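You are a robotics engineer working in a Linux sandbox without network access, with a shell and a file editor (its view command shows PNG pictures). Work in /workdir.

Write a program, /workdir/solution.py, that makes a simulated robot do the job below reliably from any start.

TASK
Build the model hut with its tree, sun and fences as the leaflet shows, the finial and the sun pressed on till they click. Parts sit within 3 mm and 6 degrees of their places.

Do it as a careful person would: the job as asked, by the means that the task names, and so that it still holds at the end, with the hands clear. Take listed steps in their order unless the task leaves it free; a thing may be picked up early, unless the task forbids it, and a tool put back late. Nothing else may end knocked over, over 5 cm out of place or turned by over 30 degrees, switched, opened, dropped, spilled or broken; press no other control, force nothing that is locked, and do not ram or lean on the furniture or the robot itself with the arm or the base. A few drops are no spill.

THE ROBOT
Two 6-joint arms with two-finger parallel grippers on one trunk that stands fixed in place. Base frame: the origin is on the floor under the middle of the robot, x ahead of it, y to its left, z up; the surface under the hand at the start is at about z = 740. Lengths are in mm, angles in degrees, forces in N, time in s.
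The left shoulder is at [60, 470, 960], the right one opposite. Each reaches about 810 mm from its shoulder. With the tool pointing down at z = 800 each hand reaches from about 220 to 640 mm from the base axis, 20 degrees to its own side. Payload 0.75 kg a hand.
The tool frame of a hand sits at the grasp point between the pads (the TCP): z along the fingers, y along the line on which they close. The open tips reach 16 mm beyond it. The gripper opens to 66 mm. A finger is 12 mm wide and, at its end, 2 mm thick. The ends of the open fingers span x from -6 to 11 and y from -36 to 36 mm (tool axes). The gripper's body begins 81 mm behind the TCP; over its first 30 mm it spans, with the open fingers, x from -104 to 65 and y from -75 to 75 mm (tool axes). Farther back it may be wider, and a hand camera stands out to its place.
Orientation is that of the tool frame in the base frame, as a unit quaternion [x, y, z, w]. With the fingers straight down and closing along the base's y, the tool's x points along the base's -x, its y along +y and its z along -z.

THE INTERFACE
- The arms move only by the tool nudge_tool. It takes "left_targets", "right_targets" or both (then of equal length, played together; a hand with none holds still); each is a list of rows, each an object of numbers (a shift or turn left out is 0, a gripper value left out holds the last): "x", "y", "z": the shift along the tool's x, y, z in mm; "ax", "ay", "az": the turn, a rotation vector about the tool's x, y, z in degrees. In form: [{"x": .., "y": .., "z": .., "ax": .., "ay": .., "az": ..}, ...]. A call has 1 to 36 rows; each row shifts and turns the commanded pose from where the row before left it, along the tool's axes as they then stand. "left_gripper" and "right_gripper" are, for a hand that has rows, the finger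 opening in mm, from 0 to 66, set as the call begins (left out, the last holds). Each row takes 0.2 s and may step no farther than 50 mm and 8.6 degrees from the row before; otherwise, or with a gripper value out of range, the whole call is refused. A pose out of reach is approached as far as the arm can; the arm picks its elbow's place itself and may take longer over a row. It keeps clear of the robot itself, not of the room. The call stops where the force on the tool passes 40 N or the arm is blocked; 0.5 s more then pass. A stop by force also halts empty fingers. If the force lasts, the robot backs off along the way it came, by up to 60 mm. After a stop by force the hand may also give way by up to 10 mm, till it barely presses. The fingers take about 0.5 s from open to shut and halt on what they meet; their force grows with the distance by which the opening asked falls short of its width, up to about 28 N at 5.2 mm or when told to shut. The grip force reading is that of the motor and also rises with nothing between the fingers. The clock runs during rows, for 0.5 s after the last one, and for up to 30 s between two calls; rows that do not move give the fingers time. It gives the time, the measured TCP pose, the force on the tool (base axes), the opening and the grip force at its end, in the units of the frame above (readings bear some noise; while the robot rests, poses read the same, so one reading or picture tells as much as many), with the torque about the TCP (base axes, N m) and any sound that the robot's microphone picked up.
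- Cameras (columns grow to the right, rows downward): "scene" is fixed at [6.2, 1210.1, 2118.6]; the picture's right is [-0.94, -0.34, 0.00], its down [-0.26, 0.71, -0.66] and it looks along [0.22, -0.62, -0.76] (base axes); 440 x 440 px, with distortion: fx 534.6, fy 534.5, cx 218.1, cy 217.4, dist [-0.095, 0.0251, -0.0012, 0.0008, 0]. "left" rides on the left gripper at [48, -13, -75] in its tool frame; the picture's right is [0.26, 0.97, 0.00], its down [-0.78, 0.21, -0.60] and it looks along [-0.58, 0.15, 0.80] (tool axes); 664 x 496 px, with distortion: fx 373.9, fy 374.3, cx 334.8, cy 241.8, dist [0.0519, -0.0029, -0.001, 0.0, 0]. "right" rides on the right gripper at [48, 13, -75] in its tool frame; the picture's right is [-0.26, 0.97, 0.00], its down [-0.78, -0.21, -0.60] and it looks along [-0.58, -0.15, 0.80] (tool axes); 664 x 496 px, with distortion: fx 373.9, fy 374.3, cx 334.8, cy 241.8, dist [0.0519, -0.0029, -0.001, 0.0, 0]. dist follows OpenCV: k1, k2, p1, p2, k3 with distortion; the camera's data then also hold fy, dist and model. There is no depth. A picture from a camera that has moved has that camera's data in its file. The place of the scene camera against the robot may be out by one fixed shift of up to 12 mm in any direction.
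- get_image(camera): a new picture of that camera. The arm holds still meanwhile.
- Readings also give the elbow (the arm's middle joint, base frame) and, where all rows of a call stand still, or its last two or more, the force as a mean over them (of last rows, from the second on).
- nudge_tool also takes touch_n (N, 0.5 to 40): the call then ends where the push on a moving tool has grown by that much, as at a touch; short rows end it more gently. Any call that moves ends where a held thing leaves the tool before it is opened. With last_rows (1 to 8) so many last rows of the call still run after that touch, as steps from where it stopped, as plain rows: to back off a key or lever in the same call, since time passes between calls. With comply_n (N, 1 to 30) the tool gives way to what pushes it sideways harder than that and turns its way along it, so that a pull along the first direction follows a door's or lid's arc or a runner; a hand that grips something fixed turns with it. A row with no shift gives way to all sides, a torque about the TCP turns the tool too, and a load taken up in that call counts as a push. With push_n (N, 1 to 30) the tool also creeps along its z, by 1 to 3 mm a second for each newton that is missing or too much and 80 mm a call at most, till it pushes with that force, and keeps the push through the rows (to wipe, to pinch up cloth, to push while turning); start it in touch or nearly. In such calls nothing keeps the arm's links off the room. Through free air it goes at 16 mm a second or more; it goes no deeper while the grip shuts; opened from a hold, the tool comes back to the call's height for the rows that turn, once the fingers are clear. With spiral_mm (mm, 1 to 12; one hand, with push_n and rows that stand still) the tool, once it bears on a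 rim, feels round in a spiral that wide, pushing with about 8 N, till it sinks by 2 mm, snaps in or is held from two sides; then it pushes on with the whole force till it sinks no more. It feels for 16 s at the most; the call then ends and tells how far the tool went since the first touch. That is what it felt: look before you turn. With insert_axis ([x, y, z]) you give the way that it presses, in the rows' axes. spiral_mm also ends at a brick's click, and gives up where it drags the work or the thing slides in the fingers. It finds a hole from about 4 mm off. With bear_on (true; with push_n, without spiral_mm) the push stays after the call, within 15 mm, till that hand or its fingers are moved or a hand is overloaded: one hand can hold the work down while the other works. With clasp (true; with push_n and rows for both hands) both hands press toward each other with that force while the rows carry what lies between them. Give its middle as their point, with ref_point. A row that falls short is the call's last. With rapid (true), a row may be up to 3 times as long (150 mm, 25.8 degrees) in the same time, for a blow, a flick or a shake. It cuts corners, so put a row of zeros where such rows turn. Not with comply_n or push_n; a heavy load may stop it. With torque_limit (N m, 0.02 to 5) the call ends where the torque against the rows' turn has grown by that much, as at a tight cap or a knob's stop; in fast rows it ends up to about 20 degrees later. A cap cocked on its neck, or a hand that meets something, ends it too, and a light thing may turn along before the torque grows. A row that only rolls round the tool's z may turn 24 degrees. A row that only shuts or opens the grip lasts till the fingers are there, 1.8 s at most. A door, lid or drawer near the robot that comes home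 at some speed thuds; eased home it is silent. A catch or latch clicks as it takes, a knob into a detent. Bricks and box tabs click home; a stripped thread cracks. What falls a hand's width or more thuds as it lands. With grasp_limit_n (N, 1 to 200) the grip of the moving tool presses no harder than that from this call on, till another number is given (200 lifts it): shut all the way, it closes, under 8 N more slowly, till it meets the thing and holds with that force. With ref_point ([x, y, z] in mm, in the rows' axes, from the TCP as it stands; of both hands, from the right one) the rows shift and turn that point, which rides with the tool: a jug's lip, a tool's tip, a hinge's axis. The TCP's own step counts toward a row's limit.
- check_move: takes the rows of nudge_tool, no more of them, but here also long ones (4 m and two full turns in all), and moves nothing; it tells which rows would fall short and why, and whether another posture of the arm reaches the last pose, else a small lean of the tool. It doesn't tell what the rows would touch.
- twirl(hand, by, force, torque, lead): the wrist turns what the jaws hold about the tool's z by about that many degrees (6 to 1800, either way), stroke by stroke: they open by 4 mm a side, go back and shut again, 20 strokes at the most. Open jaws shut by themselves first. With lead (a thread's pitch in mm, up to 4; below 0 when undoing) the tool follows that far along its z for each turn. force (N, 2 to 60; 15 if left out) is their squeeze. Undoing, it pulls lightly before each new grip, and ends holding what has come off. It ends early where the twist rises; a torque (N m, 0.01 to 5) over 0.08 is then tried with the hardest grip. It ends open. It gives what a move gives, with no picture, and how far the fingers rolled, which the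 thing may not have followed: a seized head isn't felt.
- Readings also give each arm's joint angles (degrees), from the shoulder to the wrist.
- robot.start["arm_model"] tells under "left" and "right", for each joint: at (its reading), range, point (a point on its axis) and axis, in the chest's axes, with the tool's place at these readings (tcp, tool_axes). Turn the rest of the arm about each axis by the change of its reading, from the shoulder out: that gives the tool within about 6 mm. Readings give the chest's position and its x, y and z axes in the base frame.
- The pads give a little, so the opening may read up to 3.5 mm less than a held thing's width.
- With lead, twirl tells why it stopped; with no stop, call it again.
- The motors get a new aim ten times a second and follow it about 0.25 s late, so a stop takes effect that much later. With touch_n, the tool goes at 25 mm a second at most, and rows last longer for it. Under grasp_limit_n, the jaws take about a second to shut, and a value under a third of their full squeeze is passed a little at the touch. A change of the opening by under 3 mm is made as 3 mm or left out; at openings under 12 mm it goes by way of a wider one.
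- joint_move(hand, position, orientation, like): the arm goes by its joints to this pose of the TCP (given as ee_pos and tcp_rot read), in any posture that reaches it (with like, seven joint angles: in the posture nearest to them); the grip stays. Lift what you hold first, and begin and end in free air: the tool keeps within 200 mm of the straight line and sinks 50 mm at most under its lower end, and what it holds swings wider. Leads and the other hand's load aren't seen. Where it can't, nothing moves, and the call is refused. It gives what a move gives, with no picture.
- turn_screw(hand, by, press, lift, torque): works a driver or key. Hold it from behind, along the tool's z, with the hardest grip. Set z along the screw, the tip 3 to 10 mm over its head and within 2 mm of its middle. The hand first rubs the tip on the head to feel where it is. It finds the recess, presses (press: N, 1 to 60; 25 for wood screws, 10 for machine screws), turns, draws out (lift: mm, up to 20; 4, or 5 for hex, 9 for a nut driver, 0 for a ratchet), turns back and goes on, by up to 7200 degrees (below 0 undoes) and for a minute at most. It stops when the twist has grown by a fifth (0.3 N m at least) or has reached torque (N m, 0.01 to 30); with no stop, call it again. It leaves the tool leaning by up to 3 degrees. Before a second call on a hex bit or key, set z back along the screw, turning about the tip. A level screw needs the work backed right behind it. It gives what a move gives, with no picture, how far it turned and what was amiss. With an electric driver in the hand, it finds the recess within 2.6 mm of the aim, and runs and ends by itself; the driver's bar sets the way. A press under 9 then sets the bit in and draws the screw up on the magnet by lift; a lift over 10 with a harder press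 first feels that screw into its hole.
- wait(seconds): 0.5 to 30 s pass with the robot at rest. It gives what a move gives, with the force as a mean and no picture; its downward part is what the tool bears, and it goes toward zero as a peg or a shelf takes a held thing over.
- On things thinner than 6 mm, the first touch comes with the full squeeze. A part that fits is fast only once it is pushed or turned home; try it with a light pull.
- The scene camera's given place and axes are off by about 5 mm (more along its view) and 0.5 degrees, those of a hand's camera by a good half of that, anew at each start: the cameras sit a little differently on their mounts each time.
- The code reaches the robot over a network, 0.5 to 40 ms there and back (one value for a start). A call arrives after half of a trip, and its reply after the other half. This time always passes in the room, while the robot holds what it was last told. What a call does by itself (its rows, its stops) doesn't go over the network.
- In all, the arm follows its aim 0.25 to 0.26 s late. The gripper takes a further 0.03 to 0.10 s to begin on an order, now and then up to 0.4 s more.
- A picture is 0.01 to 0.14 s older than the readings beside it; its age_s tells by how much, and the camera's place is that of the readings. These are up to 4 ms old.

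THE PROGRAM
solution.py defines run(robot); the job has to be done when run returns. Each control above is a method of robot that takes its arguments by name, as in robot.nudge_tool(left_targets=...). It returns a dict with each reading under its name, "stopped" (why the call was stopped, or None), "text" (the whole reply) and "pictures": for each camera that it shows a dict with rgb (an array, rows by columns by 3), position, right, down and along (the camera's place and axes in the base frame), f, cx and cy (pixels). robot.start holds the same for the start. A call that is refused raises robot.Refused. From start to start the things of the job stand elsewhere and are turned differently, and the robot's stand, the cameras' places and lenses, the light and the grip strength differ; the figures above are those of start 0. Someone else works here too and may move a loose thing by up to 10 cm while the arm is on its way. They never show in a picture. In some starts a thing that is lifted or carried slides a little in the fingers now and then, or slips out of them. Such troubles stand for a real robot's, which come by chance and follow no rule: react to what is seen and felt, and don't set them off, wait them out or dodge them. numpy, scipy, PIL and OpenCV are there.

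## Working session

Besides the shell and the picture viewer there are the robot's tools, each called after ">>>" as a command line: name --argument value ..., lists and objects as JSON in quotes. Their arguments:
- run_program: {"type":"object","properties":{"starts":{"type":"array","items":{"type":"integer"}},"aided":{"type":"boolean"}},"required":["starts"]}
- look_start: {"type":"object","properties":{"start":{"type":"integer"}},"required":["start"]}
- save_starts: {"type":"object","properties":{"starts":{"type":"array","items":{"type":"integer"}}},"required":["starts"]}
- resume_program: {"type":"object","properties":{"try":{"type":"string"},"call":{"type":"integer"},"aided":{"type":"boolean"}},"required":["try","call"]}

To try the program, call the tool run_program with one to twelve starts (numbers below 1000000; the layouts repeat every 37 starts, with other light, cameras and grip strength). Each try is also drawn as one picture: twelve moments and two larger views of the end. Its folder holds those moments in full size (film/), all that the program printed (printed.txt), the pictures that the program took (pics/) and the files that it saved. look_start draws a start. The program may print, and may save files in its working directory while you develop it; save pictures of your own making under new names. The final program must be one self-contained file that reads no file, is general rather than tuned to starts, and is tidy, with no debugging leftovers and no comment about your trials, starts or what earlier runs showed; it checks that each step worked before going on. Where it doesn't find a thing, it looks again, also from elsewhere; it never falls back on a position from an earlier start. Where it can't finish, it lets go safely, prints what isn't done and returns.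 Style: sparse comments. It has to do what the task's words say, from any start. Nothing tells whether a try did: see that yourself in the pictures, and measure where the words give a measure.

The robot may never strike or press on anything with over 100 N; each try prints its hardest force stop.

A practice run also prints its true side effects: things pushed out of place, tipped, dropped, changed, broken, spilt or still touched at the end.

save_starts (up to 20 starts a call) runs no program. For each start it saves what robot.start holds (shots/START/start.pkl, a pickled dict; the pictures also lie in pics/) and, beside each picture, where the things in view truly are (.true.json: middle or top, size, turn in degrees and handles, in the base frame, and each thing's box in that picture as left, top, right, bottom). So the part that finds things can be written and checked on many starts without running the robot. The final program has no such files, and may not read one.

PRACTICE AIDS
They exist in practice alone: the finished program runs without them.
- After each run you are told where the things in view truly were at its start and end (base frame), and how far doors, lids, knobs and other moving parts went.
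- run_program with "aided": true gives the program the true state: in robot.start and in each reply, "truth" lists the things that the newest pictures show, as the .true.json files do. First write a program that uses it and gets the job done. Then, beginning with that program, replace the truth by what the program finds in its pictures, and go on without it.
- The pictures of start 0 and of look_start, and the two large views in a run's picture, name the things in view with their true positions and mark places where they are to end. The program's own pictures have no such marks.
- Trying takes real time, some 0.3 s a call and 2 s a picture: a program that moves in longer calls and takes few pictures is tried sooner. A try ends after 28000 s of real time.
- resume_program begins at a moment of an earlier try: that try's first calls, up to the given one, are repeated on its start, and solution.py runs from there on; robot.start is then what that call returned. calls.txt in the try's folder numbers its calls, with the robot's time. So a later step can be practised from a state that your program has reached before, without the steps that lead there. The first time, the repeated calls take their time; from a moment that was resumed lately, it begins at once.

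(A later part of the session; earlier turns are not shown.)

```bash
cd /workdir && ls -la . src dev runs && wc -l src/* dev/* && cat src/a_geom.py src/b_parts.py
```

```text
.:
total 56
drwxr-xr-x  9 agent agent  4096 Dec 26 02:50 .
drwxr-xr-x 22 root  root   4096 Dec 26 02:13 ..
drwxr-xr-x  2 agent agent  4096 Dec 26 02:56 dev
drwxr-xr-x  2 agent agent  4096 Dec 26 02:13 pics
drwxr-xr-x 12 agent agent  4096 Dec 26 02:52 runs
drwxr-xr-x 39 agent agent  4096 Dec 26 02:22 shots
-rw-r--r--  1 agent agent 18806 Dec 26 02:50 solution.py
drwxr-xr-x  2 agent agent  4096 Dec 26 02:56 src
drwxr-xr-x  3 agent agent  4096 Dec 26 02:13 start0
drwxr-xr-x  2 agent agent  4096 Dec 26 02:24 v

dev:
total 128
drwxr-xr-x 2 agent agent 4096 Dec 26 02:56 .
drwxr-xr-x 9 agent agent 4096 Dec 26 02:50 ..
-rw-r--r-- 1 agent agent 4315 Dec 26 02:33 ba.py
-rw-r--r-- 1 agent agent 4418 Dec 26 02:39 base0.py
-rw-r--r-- 1 agent agent 1110 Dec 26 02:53 col.py
-rw-r--r-- 1 agent agent 7309 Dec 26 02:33 core0.py
-rw-r--r-- 1 agent agent 3954 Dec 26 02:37 fing.pkl
-rw-r--r-- 1 agent agent 1603 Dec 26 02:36 fing.py
-rw-r--r-- 1 agent agent 3048 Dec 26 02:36 fing2.py
-rw-r--r-- 1 agent agent  343 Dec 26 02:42 fric.py
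-rw-r--r-- 1 agent agent  453 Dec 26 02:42 fric2.py
-rw-r--r-- 1 agent agent 1126 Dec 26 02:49 fric3.py
-rw-r--r-- 1 agent agent 4533 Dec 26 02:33 geo1.pkl
-rw-r--r-- 1 agent agent 2947 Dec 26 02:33 geo1.py
-rw-r--r-- 1 agent agent 2730 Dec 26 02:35 geo2.py
-rw-r--r-- 1 agent agent 2876 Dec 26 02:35 geo2c.pkl
-rw-r--r-- 1 agent agent 4659 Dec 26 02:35 geo3.pkl
-rw-r--r-- 1 agent agent 1315 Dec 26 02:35 geo3.py
-rw-r--r-- 1 agent agent 1465 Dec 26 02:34 kin1.py
-rw-r--r-- 1 agent agent 1943 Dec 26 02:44 lay.py
-rw-r--r-- 1 agent agent  903 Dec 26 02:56 lib.py
-rw-r--r-- 1 agent agent  923 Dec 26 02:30 mont.py
-rw-r--r-- 1 agent agent 1269 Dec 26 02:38 reach.py
-rw-r--r-- 1 agent agent 2035 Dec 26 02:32 rect.py
-rw-r--r-- 1 agent agent  446 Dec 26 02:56 t1.py
-rw-r--r-- 1 agent agent  569 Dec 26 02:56 t1b.py
-rw-r--r-- 1 agent agent 1373 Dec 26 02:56 t2.py

runs:
total 48
drwxr-xr-x 12 agent agent 4096 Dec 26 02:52 .
drwxr-xr-x  9 agent agent 4096 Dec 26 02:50 ..
drwxr-xr-x  3 agent agent 4096 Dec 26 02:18 002_start1
drwxr-xr-x  4 agent agent 4096 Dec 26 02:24 004_start0
drwxr-xr-x  4 agent agent 4096 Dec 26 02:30 005_start0
drwxr-xr-x  4 agent agent 4096 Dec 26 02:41 006_start0
drwxr-xr-x  4 agent agent 4096 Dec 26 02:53 007_start15
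drwxr-xr-x  4 agent agent 4096 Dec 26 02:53 007_start17
drwxr-xr-x  4 agent agent 4096 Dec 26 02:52 007_start29
drwxr-xr-x  4 agent agent 4096 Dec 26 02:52 007_start34
drwxr-xr-x  4 agent agent 4096 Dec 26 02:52 007_start5
drwxr-xr-x  4 agent agent 4096 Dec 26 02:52 007_start8

src:
total 60
drwxr-xr-x 2 agent agent  4096 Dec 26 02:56 .
drwxr-xr-x 9 agent agent  4096 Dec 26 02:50 ..
-rw-r--r-- 1 agent agent  6268 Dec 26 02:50 a_geom.py
-rw-r--r-- 1 agent agent  4153 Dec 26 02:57 b_parts.py
-rw-r--r-- 1 agent agent 10639 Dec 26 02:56 c_arm.py
-rw-r--r-- 1 agent agent 19802 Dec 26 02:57 d_vision.py
-rw-r--r-- 1 agent agent  2049 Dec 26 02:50 t_survey.py
   216 src/a_geom.py
    83 src/b_parts.py
   237 src/c_arm.py
   366 src/d_vision.py
    33 src/t_survey.py
    63 dev/ba.py
    79 dev/base0.py
    15 dev/col.py
   114 dev/core0.py
    21 dev/fing.pkl
    22 dev/fing.py
    42 dev/fing2.py
     7 dev/fric.py
    11 dev/fric2.py
    19 dev/fric3.py
    67 dev/geo1.pkl
    39 dev/geo1.py
    33 dev/geo2.py
     4 dev/geo2c.pkl
    73 dev/geo3.pkl
    20 dev/geo3.py
    36 dev/kin1.py
    28 dev/lay.py
    13 dev/lib.py
    16 dev/mont.py
    20 dev/reach.py
    36 dev/rect.py
    10 dev/t1.py
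     9 dev/t1b.py
    26 dev/t2.py
  1758 total
"""Builds the model hut. Lengths in mm, angles in degrees, poses as 4 x 4 matrices."""
import itertools
import math

import cv2
import numpy as np
from scipy.spatial import ConvexHull

DEG = math.pi / 180
EYE = np.eye(4)
UP = np.array([0.0, 0.0, 1.0])
DOWN = np.diag([-1.0, 1.0, -1.0])
TABLE = 740.0


class Trouble(Exception):
    pass


# ---------------------------------------------------------------- geometry

def rot(v):
    return cv2.Rodrigues(np.asarray(v, float) * DEG)[0]


def rotvec(R):
    return cv2.Rodrigues(np.ascontiguousarray(R))[0].ravel() / DEG


def rx(a):
    return rot((a, 0, 0))


def ry(a):
    return rot((0, a, 0))


def rz(a):
    return rot((0, 0, a))


def frame(p=(0, 0, 0), R=None):
    T = EYE.copy()
    T[:3, 3] = p
    if R is not None:
        T[:3, :3] = R
    return T


def turn(R):
    return frame(R=R)


def inv(T):
    return frame(-T[:3, :3].T @ T[:3, 3], T[:3, :3].T)


def twist(v):
    return frame(v[:3], rot(v[3:]))


def untwist(T):
    return np.r_[T[:3, 3], rotvec(T[:3, :3])]


def carry(T, P):
    return np.asarray(P, float) @ T[:3, :3].T + T[:3, 3]


def raised(T, dz):
    return frame((0, 0, dz)) @ T


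def blend(A, B, w):
    return A @ twist(w * untwist(inv(A) @ B))


def adjoint(T):
    x, y, z = T[:3, 3] * DEG
    A = np.zeros((6, 6))
    A[:3, :3] = A[3:, 3:] = T[:3, :3]
    A[:3, 3:] = np.array([[0, -z, y], [z, 0, -x], [-y, x, 0]]) @ T[:3, :3]
    return A


def norm(v):
    return np.linalg.norm(v, axis=-1)


def unit(v):
    return v / (np.linalg.norm(v, axis=-1, keepdims=True) + 1e-12)


def angle(a, b):
    return math.acos(np.clip(unit(a) @ unit(b), -1, 1)) / DEG


def heading(v):
    return math.atan2(v[1], v[0]) / DEG


def wrap(a):
    return (a + 180) % 360 - 180


def swing(a, b):
    """The shortest rotation that takes direction a to direction b."""
    axis = np.cross(a, b)
    if norm(axis) < 1e-6:
        axis = np.cross(a, (0.6, 0.8, 0.01))
    return rot(unit(axis) * angle(a, b))


def rect(w, h, x=0, y=0):
    return np.array([[-w, -h], [w, -h], [w, h], [-w, h]]) / 2 + (x, y)


def circle(r, x=0, y=0, n=40):
    a = np.arange(n) * 2 * np.pi / n
    return np.c_[np.cos(a), np.sin(a)] * r + (x, y)


def level(poly, z):
    return np.c_[poly, np.full(len(poly), z)]


SMOOTH, CREASE, RIM = 0, 1, 2


class Shape:
    """Edges to look for in pictures, and convex blocks that hide and obstruct."""

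    def __init__(self, colour):
        self.colour = colour
        self.edges = np.zeros((0, 14))
        self.blocks = []
        self.points = np.zeros((0, 3))

    def add(self, A, B, N1, N2, kind, painted=True, T=EYE):
        n = len(A)
        N1, N2 = (np.broadcast_to(N, (n, 3)) @ T[:3, :3].T for N in (N1, N2))
        A, B = carry(T, A), carry(T, B)
        cuts = np.ceil(norm(B - A) / 40).astype(int)
        i = np.repeat(np.arange(n), cuts)
        k = np.arange(len(i)) - np.repeat(np.cumsum(cuts) - cuts, cuts)
        step = (B - A)[i] / cuts[i, None]
        start = A[i] + k[:, None] * step
        rows = np.c_[start, start + step, N1[i], N2[i], np.broadcast_to(kind, n)[i], np.full(len(i), painted)]
        self.edges = np.vstack([self.edges, rows])
        return self

    def block(self, P):
        planes = np.unique(ConvexHull(P).equations.round(4), axis=0)
        middle = (P.min(0) + P.max(0)) / 2
        self.blocks.append((planes, middle, norm(P - middle).max()))
        self.points = np.vstack([self.points, P])
        self.middle = (self.points.min(0) + self.points.max(0)) / 2
        self.radius = norm(self.points - self.middle).max()
        return self

    def outline(self, poly, z, up=1, hole=False, painted=True, T=EYE):
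        A = level(poly, z)
        B = np.roll(A, -1, 0)
        side = unit(np.cross(B - A, -UP if hole else UP))
        return self.add(A, B, up * UP, side, RIM if hole else CREASE, painted, T)

    def prism(self, poly, z0, z1, bottom=True, T=EYE):
        self.outline(poly, z1, T=T)
        if bottom:
            self.outline(poly, z0, -1, T=T)
        A, B = level(poly, z1), level(poly, z0)
        side = unit(np.cross(np.roll(A, -1, 0) - A, UP))
        before = np.roll(side, 1, 0)
        convex = np.cross(before, side)[:, 2] > 0
        self.add(A[convex], B[convex], before[convex], side[convex], CREASE, T=T)
        return self.block(carry(T, np.r_[A, B]))

    def lathe(self, profile, sharp=(), painted=True):
        profile = np.array(profile, float)
        n = 96 if profile[:, 0].max() > 40 else 48
        ring = circle(1, n=n)
        between = unit(ring + np.roll(ring, -1, 0))
        V = np.array([level(ring * r, z) for r, z in profile])
        slope = unit(np.diff(profile, axis=0))
        N = np.array([level(between * dz, -dr) for dr, dz in slope])
        for k in range(len(slope)):
            if abs(slope[k, 1]) > 1e-6:
                self.add(V[k], V[k + 1], N[k], np.roll(N[k], 1, 0), SMOOTH, painted)
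            if k:
                self.add(V[k], np.roll(V[k], -1, 0), N[k], N[k - 1], CREASE if k in sharp else SMOOTH, painted)
        return self.block(V[:, ::n // 24].reshape(-1, 3))

    def hides(self, eye, P):
        out = np.zeros(len(P), bool)
        length = norm(P - eye)
        D = (P - eye) / length[:, None]
        for planes, middle, radius in self.blocks:
            t = D @ (middle - eye)
            i = np.flatnonzero(((middle - eye) @ (middle - eye) - t * t < radius ** 2) & (t - radius < length))
            if len(i):
                rate = D[i] @ planes[:, :3].T
                t = -(planes[:, :3] @ eye + planes[:, 3] + 0.3) / np.where(np.abs(rate) < 1e-9, 1e-9, rate)
                enter, leave = np.where(rate < 0, t, -1e9).max(1), np.where(rate >= 0, t, 1e9).min(1)
                out[i] |= (enter < leave) & (enter < length[i] - 1) & (leave > 0)
        return out

    def distance(self, balls, within=40):
        """Least gap between the shape and balls given as rows of x, y, z, radius."""
        least = within
        for planes, middle, radius in self.blocks:
            near = balls[norm(balls[:, :3] - middle) - balls[:, 3] < radius + least]
            if len(near):
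                least = min(least, ((near[:, :3] @ planes[:, :3].T + planes[:, 3]).max(1) - near[:, 3]).min())
        return least


# ---------------------------------------------------------------- the kit

HUT = np.array([-22.0, 18.0])
POLE_AT, TREE_AT = (-128, 72), (108, 40)
STAND = turn(rx(90))


def cap(r, z0, z1, n=6):
    centre = (z1 ** 2 - r ** 2 - z0 ** 2) / (2 * (z1 - z0))
    radius = math.hypot(r, z0 - centre)
    a = np.linspace(math.asin((z0 - centre) / radius), np.pi / 2, n)
    return list(np.c_[radius * np.cos(a), centre + radius * np.sin(a)])


def peg(r, z0, z1, bevel=1.0):
    return [(r, z0), (r, z1 - bevel), (r - bevel, z1), (0, z1)]


def lawn_shape():
    shape = Shape('lawn').prism(rect(300, 200), -26, 0, bottom=False)
    for a in (-1, 1):
        for b in (-1, 1):
            shape.outline(rect(20.8, 20.8, *(HUT + (42 * a, 42 * b))), 0, hole=True)
        shape.outline(rect(62.8, 6.8, HUT[0] + 56 * a, -80), 0, hole=True)
    shape.outline(circle(6.4, *POLE_AT), 0, hole=True).outline(circle(9.4, *TREE_AT), 0, hole=True)
    path = np.array([(21.3, -98.2), (12.7, -60.3), (10.3, -27.9)])
    return shape.outline(np.r_[path, path[::-1] * (-1, 1)] + (HUT[0], 0), 0.2)


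def post_shape():
    h, g, d = 10, 3.6, 5
    outline = [(-h, -h), (-g, -h), (-g, -d), (g, -d), (g, -h), (h, -h), (h, -g), (d, -g), (d, g), (h, g), (h, h), (-h, h)]
    return Shape('brown').prism(np.array(outline), 0, 82)


def wall_shape():
    return Shape('yellow').prism(rect(73, 6), 0, 69)


def fence_shape():
    return Shape('white').prism(rect(62, 6), 0, 45)


def turned(colour, profile, sharp=()):
    return Shape(colour).lathe(profile, sharp)


class Kind:
    def __init__(self, name, shape, turns, seen=0.55):
        self.name, self.shape, self.turns, self.seen = name, shape, turns, seen


LAWN = Kind('lawn', lawn_shape(), 1, 0.72)
TRAY = Kind('tray', Shape('wood').prism(rect(300, 250), -18, 0, bottom=False), 2)
POST = Kind('post', post_shape(), 1)
PLAIN_WALL = Kind('plain wall', wall_shape(), 2)
DOOR_WALL = Kind('door wall', wall_shape(), 2)
WINDOW_WALL = Kind('window wall', wall_shape(), 2)
FENCE = Kind('fence', fence_shape(), 2)
LARGE_ROOF = Kind('large roof', turned('red', [(0, 0), (76, 0), (71.2, 22), (0, 22)], (1, 2)).lathe(peg(18.6, 22, 37), (2,)), 0)
MEDIUM_ROOF = Kind('medium roof', turned('red', [(0, 0), (70.6, 0), (52.1, 22.5), (0, 22.5)], (1, 2)).lathe(peg(11.5, 22.5, 37), (2,)), 0)
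SMALL_ROOF = Kind('small roof', turned('red', [(0, 0)] + cap(51.6, 0, 21), (1,)).lathe(peg(6.1, 20, 35), (2,)), 0)
FINIAL = Kind('finial', turned('cream', [(0, 0), (11, 0), (12.2, 6), (12.2, 12), (11, 17), (8, 22), (3, 25.5), (0, 26)]), 0)
POLE = Kind('pole', turned('blue', [(0, 0), (6, 0), (6, 138), (0, 138)], (2,)).lathe(peg(3.5, 138, 150), painted=False), 0)
TRUNK = Kind('trunk', turned('brown', [(0, 0), (9, 0), (9, 74), (0, 74)], (2,)).lathe(peg(5, 74, 111), painted=False), 0)
LARGE_CROWN = Kind('large crown', turned('leaf', [(0, 0), (24, 0), (27, 3), (28, 8), (27.5, 13), (24, 18), (16, 22), (0, 22)])
                   .outline(circle(5.4), 22, hole=True).outline(circle(5.4), 0, -1, hole=True), 0)
SMALL_CROWN = Kind('small crown', turned('leaf', [(0, 0), (17, 0), (20, 3), (21, 8), (19.5, 14), (15, 20), (7, 25.5), (0, 27)])
                   .outline(circle(5.4), 0, -1, hole=True), 0)
SUN = Kind('sun', turned('orange', [(0, 0)] + cap(9, 0, 34, 12), (1,)).outline(circle(3.9), 0, -1, hole=True), 0)

# Where the kit's trays keep each part: kind, tray, place on the tray, yaw.
PACKING = ([(POST, 'left', (-108, y, -10), 0) for y in (-84, -28, 28, 84)]
           + [(PLAIN_WALL, 'left', (105, y, -10), 90) for y in (-55, 55)]
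           + [(DOOR_WALL, 'left', (30, 55, -10), 90), (WINDOW_WALL, 'left', (30, -55, -10), 90)]
           + [(FENCE, 'left', (-42, y, -10), 90) for y in (-55, 55)]
           + [(POLE, 'left', (67.5, 0, -12), 0), (SUN, 'left', (-4, 0, 0), 0),
              (LARGE_ROOF, 'right', (74.6, 46.6, 0), 0), (MEDIUM_ROOF, 'right', (-79.9, 54.6, 0), 0),
              (SMALL_ROOF, 'right', (-97.4, -73.4, 0), 0), (FINIAL, 'right', (-7.6, -51.7, 0), 0),
              (TRUNK, 'right', (-7.6, -99.9, -12), 0), (LARGE_CROWN, 'right', (50.5, -87.9, 0), 0),
              (SMALL_CROWN, 'right', (110, -88, 0), 0)])
```

```bash
cd /workdir && cat src/c_arm.py
```

```text
# ---------------------------------------------------------------- arms

LINKS = [((0, 0, 0), 2), ((0, 0, 0), 1), ((59.55, 0, 300), 1), ((0, 0, 300), 2), ((0, 0, 0), 1), ((0, 0, 0), 2)]
HAND_LENGTH = 199.75
JOINT_LOW = np.array([-150, -60, 18, -165, 12, -171])
JOINT_HIGH = np.array([150, 67, 165, 165, 121, 171])
STRETCH = 594
# Friction lets a joint rest anywhere in a band round its command.
BAND = np.array([0.33, 2.0, 0.85, 0.28, 0.45, 0.33])
BAND_MIDDLE = np.array([0, 0.5, 0, 0, 0.15, 0])
STIFFNESS = np.array([150, 265, 227, 78, 37, 10]) * DEG
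OFFSET, SAG, BASE, TIP, DRIFT, MOUNT = (slice(*s) for s in ((0, 6), (6, 10), (10, 16), (16, 22), (22, 28), (28, 34)))
ARM_SIGMA = np.r_[[2.5] * 6, 0.1, 0.2, 0.8, 0.8, [6] * 3, [0.5] * 3, [0.4] * 3, [0.2] * 3,
                  [0.3] * 3, [0.1] * 3, [2.6] * 3, [0.35] * 3]
FINGER_TIP = 16.41


def chain(shoulder, q):
    T, out = frame(shoulder), []
    for (offset, axis), a in zip(LINKS, q):
        c, s = math.cos(a * DEG), math.sin(a * DEG)
        T = T @ frame(offset, ((c, -s, 0), (s, c, 0), (0, 0, 1)) if axis == 2 else ((c, 0, s), (0, 1, 0), (-s, 0, c)))
        out.append(T)
    return out + [T @ frame((0, 0, HAND_LENGTH))]


def solve(shoulder, T):
    x, y, z = T[:3, 3] - HAND_LENGTH * T[:3, 2] - shoulder
    r = math.hypot(x, y)
    bend = math.acos(min(1, max(-1, (r * r + z * z - 305.85 ** 2 - 300 ** 2) / (2 * 305.85 * 300))))
    lean = math.atan2(r, z) - math.atan2(300 * math.sin(bend), 305.85 + 300 * math.cos(bend))
    waist = math.atan2(y, x)
    c, s, cp, sp = math.cos(waist), math.sin(waist), math.cos(lean + bend), math.sin(lean + bend)
    W = np.array([[c * cp, s * cp, -sp], [-s, c, 0], [c * sp, s * sp, cp]]) @ T[:3, :3]
    wrist = math.atan2(W[1, 2], W[0, 2]), math.acos(min(1, max(-1, W[2, 2]))), math.atan2(W[2, 1], -W[2, 0])
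    return np.array([waist, lean, bend, *wrist]) / DEG + (0, -11.227, 11.227, 0, 0, 0)


def joint_twists(links):
    axes = np.array([T[:3, axis] for T, (_, axis) in zip(links, LINKS)])
    return np.c_[np.cross([T[:3, 3] for T in links[:6]], axes) * DEG, axes].T


def weight_torques(links):
    masses = [(1.0, links[2][:3, 3], 1), (0.8, links[3][:3, 3], 2), (0.6, carry(links[6], (0, 0, -110)), 4)]
    J = joint_twists(links) / DEG
    return np.array([sum(-0.01 * m * (J[2, j] + np.cross(J[3:, j], p * DEG)[2]) for m, p, last in masses if j <= last)
                     for j in range(1, 5)])


def finger_section(depth):
    """Extent in x and y of a finger, measured from its pad, this far behind its tip."""
    knuckle = np.interp(depth, (42, 56, 72, 82), (0, 8, 5, 0))
    return (max(-1.35 - 0.359 * depth, -27), min(8.33 + 0.207 * depth + knuckle, 28), min(2.69 + 0.415 * depth, 24))


def finger_shape(side):
    shape = Shape('black')

    def at(x, y, depth):
        return np.array([[x, side * y, FINGER_TIP - depth]])

    lines = [(at(9.16, 4.35, 4), at(15.78, 17.63, 36), (0.5, 0.5 * side, 0.7)),
             (at(6.8, 0, 0), at(0.15, 0, 0), (0, -0.7 * side, 0.7)),
             (at(-2.79, 0.4, 4), at(-22.89, 5.94, 60), (-0.7, -0.7 * side, 0))]
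    facing = np.array([9, 0, -9])
    for A, B, outward in lines:
        shape.add(A, B, outward + facing, outward - facing, SMOOTH)
    for depths in ((-0.6, 42), (42, 56, 75)):
        corners = []
        for d in depths:
            x0, x1, thick = finger_section(d)
            corners += [at(x, y, d) for x in (x0 - 0.8, x1 + 0.8) for y in (-0.8 + 0.07 * d, thick + 0.8)]
        shape.block(np.vstack(corners))
    return shape


def finger_balls():
    balls = []
    for d in (1, 4, 8, 13, 19, 26, 34, 43, 53, 64, 76, 88):
        x0, x1, thick = finger_section(d)
        r = min(thick / 2, 5)
        for x in np.linspace(x0 + r, x1 - r, 3 if d < 30 else 5):
            balls += [(x, y, FINGER_TIP - d, r) for y in ((r,) if d < 10 else (r + 0.05 * d, thick - r))]
    return np.array(balls)


FINGER_BALLS = finger_balls()
BODY_BALLS = np.array([(x, y, z, 12) for x in (-13, 13) for y in np.linspace(-65, 65, 10) for z in (-92, -110)]
                      + [(54, y, -84, 15) for y in (-13, 13)] + [(34, 0, -94, 14), (-45, 0, -122, 20)]
                      + [(-82, y, z, 24) for y in (-10, 10) for z in (-112, -130)]
                      + [(0, 0, z, 38) for z in (-135, -165, -200)], float)


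def hand_balls(gap):
    finger = FINGER_BALLS + (0, gap / 2, 0, 0)
    return np.vstack([finger, finger * (1, -1, 1, 1), BODY_BALLS])


def moved(T, balls):
    return np.c_[carry(T, balls[:, :3]), balls[:, 3]]


class Arm:
    """One arm: its readings, its command, and the model that turns readings into the true pose."""

    def __init__(self, side, robot, at):
        self.side, self.robot, self.at = side, robot, at
        self.sign = 1 if side == 'left' else -1
        self.shoulder = np.array([60.0, 470 * self.sign, 960])
        self.par = np.zeros(len(ARM_SIGMA))
        self.note(robot.start)
        self.command = self.reading
        self.mount = inv(self.reading) @ camera_pose(robot.start['pictures'][side])
        self.band_middle, self.band_side = BAND_MIDDLE.copy(), np.zeros(6)
        self.seen_from, self.held, self.opening, self.other = self.q, None, 66, None
        self.balance = np.ones(3, np.float32)

    def note(self, reply):
        x, y, z, w = unit(np.array(reply[self.side + '_tcp_rot'], float))
        self.reading = frame(reply[self.side + '_ee_pos'],
                             rot(unit(np.array([x, y, z])) * 2 * math.atan2(math.hypot(x, y, z), w) / DEG))
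        self.q = solve(self.shoulder, self.reading)
        self.gap = reply[self.side + '_finger_gap']
        self.reply = reply

    def base(self):
        return frame(self.shoulder) @ twist(self.par[BASE]) @ frame(-self.shoulder)

    def error(self, q):
        load = weight_torques(chain(self.shoulder, q))
        return self.par[OFFSET] + np.r_[0, self.par[SAG] * load, 0], load

    def pose(self, q=None):
        q = self.q if q is None else q
        return self.base() @ chain(self.shoulder, q + self.error(q)[0])[6] @ twist(self.par[TIP] + self.par[DRIFT])

    def jacobian(self, size, q=None):
        q = self.q if q is None else q
        error, load = self.error(q)
        links = chain(self.shoulder, q + error)
        J = np.zeros((6, len(self.par)))
        J[:, OFFSET] = adjoint(self.base()) @ joint_twists(links)
        J[:, SAG] = J[:, 1:5] * load
        J[:, BASE] = adjoint(frame(self.shoulder))
        J[:, TIP] = J[:, DRIFT] = adjoint(self.base() @ links[6])
        full = np.zeros((6, size))
        full[:, self.at] = J
        return full

    def eye(self):
        return self.mount @ twist(self.par[MOUNT])

    def joints(self, T, exact=True):
        """Joint readings that put the tool truly at T, or None where it is out of reach."""
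        T = inv(self.base()) @ T @ inv(twist(self.par[TIP] + self.par[DRIFT]))
        if norm(T[:3, 3] - HAND_LENGTH * T[:3, 2] - self.shoulder) > STRETCH + 7 * exact:
            return None
        true = solve(self.shoulder, T)
        q = true - self.par[OFFSET]
        if exact:
            q = true - self.error(q)[0]
        return q if (q > JOINT_LOW - 2 * exact).all() and (q < JOINT_HIGH + 2 * exact).all() else None

    def balls(self, q=None, gap=None):
        q = self.q if q is None else q
        links = chain(self.shoulder, q + self.par[OFFSET])
        forearm = np.linspace(links[2][:3, 3], links[3][:3, 3], 6)
        return np.vstack([moved(self.base() @ links[6], hand_balls(self.gap if gap is None else gap)), level(forearm, 45)])

    def send(self, poses, gap=None, rest=0, **options):
        rows, last = [], self.command
        for T in poses:
            step = untwist(inv(last) @ T)
            n = int(max(norm(step[:3]) / 49, norm(step[3:]) / 8.5)) + 1
            for A, B in itertools.pairwise([blend(last, T, k / n) for k in range(n + 1)]):
                rows.append(dict(zip(('x', 'y', 'z', 'ax', 'ay', 'az'), map(float, untwist(inv(A) @ B)))))
            last = T
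        rows += [{'x': 0.0}] * rest
        if gap is not None:
            self.opening = options[self.side + '_gripper'] = float(np.clip(gap, 0, 66))
        for k in range(0, len(rows), 36):
            self.note(self.robot.nudge_tool(**{self.side + '_targets': rows[k:k + 36]}, **options))
            self.other.note(self.reply)
            if self.reply['stopped'] or 'out of reach' in self.reply['text']:
                self.command, self.band_side = self.reading, np.zeros(6)
                return False
        self.command = last
        return True

    def follow(self, path, force=None, learn=0.7, **options):
        """Goes through joint positions, leading each joint across its friction band."""
        poses, q = [], self.q
        for target in path:
            self.band_side = np.clip(self.band_side + (target - q) / 0.06, -1, 1)
            q = target
            aim = q - self.band_middle + self.band_side * BAND / 2
            if force is not None:
                links = chain(self.shoulder, q)
                J = adjoint(frame(-links[6][:3, 3])) @ joint_twists(links)
                aim = aim + J[:3].T @ force / DEG / 1000 / STIFFNESS
            aim[2] = max(aim[2], 16)
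            poses.append(chain(self.shoulder, aim)[6])
        done = self.send(poses, **options)
        if done and force is None:
            self.band_middle = np.clip(self.band_middle + learn * (self.q - q), BAND_MIDDLE - 2, BAND_MIDDLE + 2)
        return done

    def line(self, T, step=12, **options):
        A = self.pose()
        way = untwist(inv(A) @ T)
        n = int(max(norm(way[:3]) / step, norm(way[3:]) / 5)) + 1
        path = [self.joints(blend(A, T, k / n)) for k in range(1, n + 1)]
        if path[-1] is None:
            raise Trouble('out of reach')
        return self.follow([q for q in path if q is not None], **options)

    def sweep(self, stations, **options):
        path, q = [], self.q
        for target in stations:
            way = untwist(inv(chain(self.shoulder, q)[6]) @ chain(self.shoulder, target)[6])
            pace = 28 if self.held else 36
            n = int(max(norm(way[:3]) / pace, norm(way[3:]) / 7, np.abs(target - q).max() / 7.5)) + 2
            shares = np.cumsum(np.r_[0.5, np.ones(n - 1), 0.4])
            path += [q + (target - q) * w for w in shares / shares[-1]]
            q = target
        return self.follow(path, **options)

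    def grip(self, gap, rest=3):
        return self.send([], gap, rest)


def camera_pose(picture):
    U, _, V = np.linalg.svd(np.c_[picture['right'], picture['down'], picture['along']])
    return frame(picture['position'], U @ V)
```

```bash
cd /workdir && cat src/d_vision.py
```

```text
# ---------------------------------------------------------------- pictures

# Hue from and to, saturation from and to, brightness from and to (the table being 1).
COLOURS = {'lawn': (75, 113, 0.28, 1, 0.15, 9), 'leaf': (110, 160, 0.22, 1, 0.15, 9), 'red': (-12, 19, 0.22, 1, 0.4, 9),
           'brown': (8, 29, 0.27, 0.9, 0.17, 1.6), 'orange': (17, 34, 0.52, 1, 0.7, 9), 'wood': (26, 60, 0.24, 0.58, 0.6, 9),
           'yellow': (34, 60, 0.53, 1, 0.45, 9), 'blue': (180, 218, 0.11, 0.7, 0.5, 9), 'white': (-60, 300, 0, 0.17, 1.15, 9),
           'cream': (20, 70, 0.05, 0.3, 1.0, 9), 'grey': (-60, 300, 0, 0.17, 0.5, 1.35), 'black': (-60, 300, 0, 0.4, 0, 0.62)}
FINGERS = {side: finger_shape(side) for side in (-1, 1)}


class Picture:
    def __init__(self, arm, data):
        self.arm, self.rgb, self.gap = arm, data['rgb'], arm.gap
        self.q = solve(arm.shoulder, camera_pose(data) @ inv(arm.mount))
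        self.smooth = cv2.GaussianBlur(self.rgb.astype(np.float32), (0, 0), 0.6)
        self.focal = np.array([data['f'], data.get('fy', data['f'])])
        self.centre = np.array([data['cx'], data['cy']])
        self.distortion = np.array(data.get('dist', [0] * 5), float)
        self.size = np.array(self.rgb.shape[1::-1])
        self.hsv, self.masks = None, {}

    def pose(self):
        return self.arm.pose(self.q) @ self.arm.eye()

    def pixels(self, P):
        z = np.maximum(P[:, 2], 1)
        x, y = P[:, 0] / z, P[:, 1] / z
        r2 = np.minimum(x * x + y * y, 2.5)
        k1, k2, p1, p2, _ = self.distortion
        k = 1 + r2 * (k1 + k2 * r2)
        return np.c_[x * k + 2 * p1 * x * y + p2 * (r2 + 2 * x * x),
                     y * k + p1 * (r2 + 2 * y * y) + 2 * p2 * x * y] * self.focal + self.centre

    def project(self, P):
        return self.pixels(carry(inv(self.pose()), P))

    def inside(self, uv, margin=4):
        return ((uv > margin) & (uv < self.size - 1 - margin)).all(1)

    def ground(self, uv, z):
        K = np.array([[self.focal[0], 0, self.centre[0]], [0, self.focal[1], self.centre[1]], [0, 0, 1]])
        flat = cv2.undistortPoints(np.asarray(uv, float).reshape(-1, 1, 2), K, self.distortion).reshape(-1, 2)
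        T = self.pose()
        rays = level(flat, 1) @ T[:3, :3].T
        return T[:3, 3] + rays * ((z - T[2, 3]) / np.minimum(rays[:, 2], -1e-3))[:, None]

    def table_colour(self):
        uv = np.mgrid[4:self.size[0]:8, 4:self.size[1]:8].reshape(2, -1).T
        P, rgb = self.ground(uv, TABLE), self.smooth[uv[:, 1], uv[:, 0]]
        top = rgb.max(1)
        plain = (P[:, 0] > 320) & (P[:, 0] < 950) & (np.abs(P[:, 1]) < 680) & (top > 72) & (top < 225) & (np.ptp(rgb, axis=1) < 0.2 * top)
        return rgb[plain]

    def mask(self, colour):
        if self.hsv is None:
            table = self.table_colour()
            grey = np.median(table[:, 1]) if len(table) > 150 else 130
            self.hsv = cv2.cvtColor(cv2.GaussianBlur(self.smooth, (0, 0), 0.6)
                                    / self.arm.balance / np.float32(np.clip(grey, 100, 190)), cv2.COLOR_RGB2HSV)
            self.hsv[..., 0] = (self.hsv[..., 0] + 60) % 360 - 60
        if colour not in self.masks:
            limits = COLOURS[colour]
            self.masks[colour] = cv2.inRange(self.hsv, np.array(limits[::2], float), np.array(limits[1::2], float)) // 255
        return self.masks[colour]

    def fingers(self):
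        eye = inv(self.arm.eye())
        return [(FINGERS[side], eye @ frame((0, side * self.gap / 2, 0))) for side in (-1, 1)]

    def profiles(self, image, uv, normal, offsets):
        along = np.c_[-normal[:, 1], normal[:, 0]]
        return sum(cv2.remap(image, ((uv + k * along)[:, None] + offsets[None, :, None] * normal[:, None]).astype(np.float32),
                             None, cv2.INTER_CUBIC, borderMode=cv2.BORDER_REPLICATE) for k in (-1, 0, 1)) / 3

    def sharp_edges(self, marks, reach):
        """For each mark, how far along its normal the nearest strong edge lies (nan for none)."""
        offsets = np.arange(-reach - 1, reach + 1.01, 0.5)
        colour = self.profiles(self.smooth, marks.uv, marks.normal, offsets)
        change = colour[:, 2:] - colour[:, :-2]
        strength = np.where((marks.kind == RIM)[:, None] & (change.sum(2) > 0), 0, norm(change))
        offsets, middle = offsets[1:-1], strength[:, 1:-1]
        peak = (middle >= strength[:, :-2]) & (middle > strength[:, 2:]) & (middle > 5)
        score = np.where(peak, middle ** 0.7 * np.exp(-0.5 * (offsets[1:-1] / (0.7 * reach)) ** 2), 0)
        k, i = score.argmax(1) + 1, np.arange(len(score))
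        a, b, c = strength[i, k - 1], strength[i, k], strength[i, k + 1]
        return np.where(score.max(1) > 0, offsets[k] + 0.25 * (a - c) / np.minimum(a - 2 * b + c, -1e-6), np.nan)

    def colour_edges(self, marks, colour, reach):
        """The same for the place where the colour ends, which can be told from much farther off."""
        offsets = np.arange(-int(reach) - 3.5, int(reach) + 4)
        total = np.cumsum(self.profiles(self.mask(colour).astype(np.float32), marks.uv, marks.normal, offsets), 1)
        drop = (2 * total[:, 3:-3] - total[:, :-6] - total[:, 6:]) / 3
        offsets = offsets[3:-3] + 0.5
        score = np.where(drop > 0.55, drop * np.exp(-0.5 * (offsets / (0.8 * reach)) ** 2), 0)
        return np.where((score.max(1) > 0) & marks.outline & marks.painted, offsets[score.argmax(1)], np.nan)

    def colour_shift(self, marks, colour, reach):
        """The same by the one shift of all marks that best puts the colour inside them."""
        used = marks.outline & marks.painted
        if used.sum() < 8:
            return np.full(marks.count, np.nan)
        uv, normal = (v[used][::1 + used.sum() // 120] for v in (marks.uv, marks.normal))
        depth = np.clip(0.07 * np.sqrt(np.abs(np.linalg.eigvalsh(np.cov(uv.T))[0])), 1.5, 7)
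        soft = cv2.GaussianBlur(self.mask(colour).astype(np.float32), (0, 0), depth * 0.7)
        steps = np.linspace(-reach, reach, 2 * int(reach / max(2, depth / 2)) + 1)
        shifts = np.array(list(itertools.product(steps, steps)))
        inner, outer = (cv2.remap(soft, ((uv + k * normal)[None] + shifts[:, None]).astype(np.float32), None, cv2.INTER_LINEAR,
                                  borderMode=cv2.BORDER_REPLICATE) for k in (-depth, depth))
        score = (inner - outer).mean(1) * np.exp(-0.3 * (norm(shifts) / reach) ** 2)
        return marks.normal @ shifts[score.argmax()] if score.max() > 0.1 else np.full(marks.count, np.nan)


class Marks:
    """Points along the edges of a shape that a picture should show; T takes the shape into the camera's frame."""

    def __init__(self, picture, shape, T, screens, spacing=4):
        E = shape.edges
        to_eye = unit(inv(T)[:3, 3] - E[:, :3])
        f1, f2 = (to_eye * E[:, 6:9]).sum(1), (to_eye * E[:, 9:12]).sum(1)
        outline = ((f1 > 0) != (f2 > 0)) & (E[:, 12] != RIM)
        shown = np.where(E[:, 12] == RIM, f1 > 0.15, outline | ((E[:, 12] == CREASE) & (f1 > 0)))
        e = np.flatnonzero(shown & (E[:, :3] @ T[2, :3] + T[2, 3] > 15) & (E[:, 3:6] @ T[2, :3] + T[2, 3] > 15))
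        length = np.minimum(norm(picture.pixels(carry(T, E[e, :3])) - picture.pixels(carry(T, E[e, 3:6]))), 600) + 1e-9
        total = np.r_[0, np.cumsum(length)]
        at = np.arange(spacing / 2, total[-1], spacing)
        k = np.searchsorted(total, at) - 1
        share, e, length = (at - total[k]) / length[k], e[k], length[k]
        local = E[e, :3] + share[:, None] * (E[e, 3:6] - E[e, :3])
        P = carry(T, local)
        uv = picture.pixels(P)
        keep = picture.inside(uv) & ((length < 12) | (np.minimum(share, 1 - share) * length > 1.5))
        for screen, S in screens:
            if keep.any():
                back = inv(S)
                keep[keep] = ~screen.hides(back[:3, 3], carry(back, P[keep]))
        e, P, self.local, self.uv = e[keep], P[keep], local[keep], uv[keep]
        self.kind, self.outline, self.painted = E[e, 12], outline[e], E[e, 13] > 0
        gradient = np.stack([(picture.pixels(P + 0.01 * T[:3, k]) - self.uv) / 0.01 for k in range(3)], 2)
        along = unit(np.einsum('nij,nj->ni', gradient, E[e, 3:6] - E[e, :3]))
        normal = np.c_[along[:, 1], -along[:, 0]]
        outward = np.where((self.kind == RIM)[:, None], E[e, 9:12], E[e, 6:9] + E[e, 9:12])
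        self.normal = normal * np.where(np.einsum('ni,nij,nj->n', normal, gradient, outward) < 0, -1, 1)[:, None]
        pull = np.einsum('ni,nij->nj', self.normal, gradient)
        self.rows = np.c_[pull, np.cross(self.local, pull) * DEG]
        self.count = len(e)

    def support(self, picture, colour):
        """How well the picture bears the marks out, from 0 to 1."""
        hit = np.abs(picture.sharp_edges(self, 2)) < 1.0
        edges = np.average(hit, weights=np.where(self.outline | (self.kind == RIM), 1, 0.3))
        inner = (self.uv - 2.5 * self.normal)[self.outline & self.painted].round().astype(int)
        paint = picture.mask(colour)[inner[:, 1], inner[:, 0]].mean() if len(inner) > 8 else 1
        return edges * min(1, 0.3 + 1.4 * paint)


# ---------------------------------------------------------------- the world

FLAT = np.array([1, 1, 0, 0, 0, 1.0])
MODEL_ERROR = np.diag(np.r_[[0.1] * 3, [0.06] * 3] ** 2)


class Body:
    def __init__(self, kind, at=None, parent=None, T=None):
        self.kind, self.shape, self.at, self.parent, self.T = kind, kind.shape, at, parent, T
        self.placed = False

    def pose(self):
        return self.T if self.parent is None else self.parent.pose() @ self.T

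    def jacobian(self, size):
        J = np.zeros((6, size)) if self.parent is None else self.parent.jacobian(size)
        if self.at:
            J[:, self.at] += adjoint(self.pose())
        return J


class World:
    """A Kalman filter over the errors of both arms and the poses of all things, fed with edges from pictures."""

    def __init__(self, robot):
        n = len(ARM_SIGMA)
        self.arms = [Arm(side, robot, slice(k * n, (k + 1) * n)) for k, side in enumerate(('left', 'right'))]
        self.arms[0].other, self.arms[1].other = self.arms[1], self.arms[0]
        kinds = [LAWN, TRAY, TRAY] + [entry[0] for entry in PACKING]
        self.bodies = [Body(kind, slice(2 * n + 6 * k, 2 * n + 6 * k + 6)) for k, kind in enumerate(kinds)]
        self.lawn, self.parts = self.bodies[0], self.bodies[3:]
        self.trays = {'left': self.bodies[1], 'right': self.bodies[2]}
        self.size = 2 * n + 6 * len(kinds)
        self.cov = np.diag(np.r_[ARM_SIGMA, ARM_SIGMA, np.zeros(6 * len(kinds))] ** 2)
        self.leaflet = None

    def known(self):
        return [b for b in self.bodies if b.T is not None]

    def put(self, body, T, sigma, parent=None, axes=None):
        """Sets a body's pose afresh; sigma is about its own axes, or about those of the frame axes."""
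        body.parent, body.T = parent, T if parent is None else inv(parent.pose()) @ T
        self.cov[body.at, :] = self.cov[:, body.at] = 0
        self.loosen(body, sigma, axes)

    def loosen(self, body, sigma, axes=None):
        A = np.eye(6) if axes is None else adjoint(inv(body.pose()) @ axes)
        self.cov[body.at, body.at] += A @ np.diag(np.square(sigma)) @ A.T

    def spread(self, body, other=None):
        """Standard deviations of a body's pose in its own axes, against another body or arm."""
        J = body.jacobian(self.size) - (0 if other is None else other.jacobian(self.size))
        J = adjoint(inv(body.pose())) @ J
        return np.sqrt(np.maximum(np.diag(J @ self.cov @ J.T), 0))

    def save(self):
        return [a.par.copy() for a in self.arms], [(b.parent, b.T) for b in self.bodies], self.cov.copy()

    def restore(self, saved, shift=None):
        for arm, par in zip(self.arms, saved[0]):
            arm.par = par + (0 if shift is None else shift[arm.at])
        for body, (parent, T) in zip(self.bodies, saved[1]):
            body.parent, body.T = parent, T if shift is None or T is None else T @ twist(shift[body.at])
        self.cov = saved[2].copy()

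    def drift(self, arm, q):
        keep = math.exp(-norm(q - arm.seen_from) / 30)
        at = slice(arm.at.start + DRIFT.start, arm.at.start + DRIFT.stop)
        self.cov[at, :] *= keep
        self.cov[:, at] *= keep
        self.cov[at, at] += np.diag((1 - keep ** 2) * ARM_SIGMA[DRIFT] ** 2)
        arm.par[DRIFT] *= keep
        arm.seen_from = q

    def screens(self, picture, without=()):
        back = inv(picture.pose())
        return [(b.shape, back @ b.pose()) for b in self.known() if b not in without] + picture.fingers()

    def marks(self, picture, body, screens=None):
        screens = self.screens(picture) if screens is None else screens
        T = inv(picture.pose()) @ body.pose()
        direction = unit(carry(T, body.shape.middle))
        half = math.asin(min(1, body.shape.radius / norm(carry(T, body.shape.middle)))) / DEG
        near = []
        for shape, S in screens:
            middle = carry(S, shape.middle)
            if norm(middle) < shape.radius or angle(middle, direction) < half + math.asin(shape.radius / norm(middle)) / DEG:
                near.append((shape, S))
        return Marks(picture, body.shape, T, near if body.at else [])

    def sightings(self, picture, bodies):
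        arm = picture.arm
        camera = arm.jacobian(self.size, picture.q)
        camera[:, arm.at.start + MOUNT.start:arm.at.start + MOUNT.stop] = adjoint(picture.pose())
        screens = self.screens(picture)
        for body in bodies:
            marks = self.marks(picture, body, screens)
            if marks.count >= 10:
                yield body, marks, adjoint(inv(body.pose())) @ (body.jacobian(self.size) - camera)

    def align(self, picture, bodies):
        saved, shift, gain = self.save(), np.zeros(self.size), np.eye(self.size)
        doubt = {}
        for body, marks, J in self.sightings(picture, bodies):
            doubt[body] = 3 * np.percentile(np.sqrt(np.abs((marks.rows @ (J @ self.cov @ J.T) * marks.rows).sum(1))), 80)
        widest = max(doubt.values(), default=0)
        for limit in (70, 20, 13, 9, 6, 4, 3, 2, 2):
            if not doubt or (widest < 9 if limit == 70 else limit > max(4, widest / 2)):
                continue
            terms = []
            for body, marks, J in self.sightings(picture, doubt):
                reach = max(2, min(limit, math.ceil(doubt[body])))
                if reach <= 4:
                    offset = picture.sharp_edges(marks, reach)
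                elif limit == 70:
                    offset, reach = picture.colour_shift(marks, body.shape.colour, reach), max(5, reach / 2)
                else:
                    offset = picture.colour_edges(marks, body.shape.colour, reach)
                found = np.isfinite(offset)
                terms.append((marks.rows[found], offset[found] + marks.rows[found] @ (J @ shift), J, reach))
            for scale in (1, 0.5, 0.25, 0.25):
                H, g = np.zeros((self.size, self.size)), np.zeros(self.size)
                for rows, offset, J, reach in terms:
                    weight = 1 / (1 + ((offset - rows @ (J @ shift)) / (scale * reach)) ** 2) / max(0.7, reach / 2.5) ** 2
                    h = rows.T @ (rows * weight[:, None])
                    soften = np.linalg.inv(np.eye(6) + h @ MODEL_ERROR)
                    H += J.T @ soften @ h @ J
                    g += J.T @ soften @ rows.T @ (weight * offset)
                gain = np.eye(self.size) + saved[2] @ H
                shift = np.linalg.solve(gain, saved[2] @ g)
            self.restore(saved, shift)
        cov = np.linalg.solve(gain, saved[2])
        self.cov = (cov + cov.T) / 2
        return {body: marks.support(picture, body.shape.colour) for body, marks, _ in self.sightings(picture, doubt)}

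    def update(self, picture, bodies):
        """Fits the bodies to the picture, leaving out those that it does not bear out; gives each one's support."""
        self.drift(picture.arm, picture.q)
        saved, bodies, support = self.save(), [b for b in bodies if b.T is not None], {}
        while bodies:
            result = self.align(picture, bodies)
            support.update(result)
            good = [b for b in result if result[b] >= b.kind.seen]
            if len(good) == len(result):
                break
            self.restore(saved)
            bodies = good
        return support

    def see_fingers(self, picture):
        arm = picture.arm
        now, arm.q = arm.q, picture.q
        fingers = [Body(Kind('finger', FINGERS[side], 1), None, arm, frame((0, side * picture.gap / 2, 0))) for side in (-1, 1)]
        saved = self.save()
        good = min(self.align(picture, fingers).values(), default=0) > 0.85
        if not good:
            self.restore(saved)
        arm.q = now
        return good

    def attempt(self, picture, body, T, sigma, parent=None, axes=None):
        """Tries a guess at a body's pose against a picture; gives the support and the state that goes with it."""
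        saved = self.save()
        self.put(body, T, sigma, parent, axes)
        support = self.align(picture, [body]).get(body, 0)
        result = self.save()
        self.restore(saved)
        return support, result

    def plan_view(self, pictures, z, colours):
        """Votes of the pictures over a 4 mm grid at height z: the sum of the weights of the colours seen there."""
        grid = np.mgrid[150:800:4, -800:800:4]
        P, votes, count = level(grid.reshape(2, -1).T, z), 0, 1e-3
        for picture in pictures:
            uv = picture.project(P).round().astype(int)
            inside = picture.inside(uv, 0)
            u, v = uv[inside].T
            vote, seen = np.zeros((2, len(P)))
            seen[inside] = 1 - picture.mask('black')[v, u]
            vote[inside] = sum(weight * picture.mask(colour)[v, u].astype(float) for colour, weight in colours.items()) - 1
            votes, count = votes + vote * seen, count + seen
        return (votes / count).reshape(grid.shape[1:]).astype(np.float32), grid

    def find_board(self, body, pictures, z, colours, yaws, side=0):
        votes, grid = self.plan_view(pictures, z, colours)
        half = body.shape.points.max(0)[:2]
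        patch = np.mgrid[-232:233:4, -232:233:4].transpose(1, 2, 0)
        best = (-np.inf,)
        for yaw in yaws:
            outside = (np.abs(patch @ rz(yaw)[:2, :2]) - half).max(2)
            template = np.where(outside < 0, 1, np.where(outside < 24, -1, 0)).astype(np.float32)
            score = cv2.filter2D(votes, -1, template, borderType=cv2.BORDER_CONSTANT) - 1e4 * (grid[1] * side < 0)
            at = np.unravel_index(score.argmax(), score.shape)
            best = max(best, (score[at], grid[0][at], grid[1][at], yaw))
        guesses = [frame((best[1], best[2], z), rz(best[3] + half_turn)) for half_turn in (0, 180)[:3 - body.kind.turns]]
        doubt = 8 + 3 * self.spread(Body(body.kind, None, pictures[0].arm, EYE))[3:].max()
        results = [self.attempt(picture, body, T, FLAT * (doubt, doubt, 0, 0, 0, 4)) for T in guesses for picture in pictures
                   if picture.inside(picture.project(T[None, :3, 3]), 20).all()]
        support, state = max(results, key=lambda r: r[0], default=(0, None))
        if support >= body.kind.seen:
            self.restore(state)
        return support >= body.kind.seen

    def find_lawn(self, pictures):
        return self.find_board(self.lawn, pictures, TABLE + 26, {'lawn': 2}, range(0, 180, 5))

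    def find_tray(self, side, pictures):
        colours = {'wood': 2, 'yellow': 1.2, 'red': 1.2, 'leaf': 1.2, 'brown': 0.6}
        return self.find_board(self.trays[side], pictures, TABLE + 18, colours, range(-30, 31, 3), 1 if side == 'left' else -1)
```

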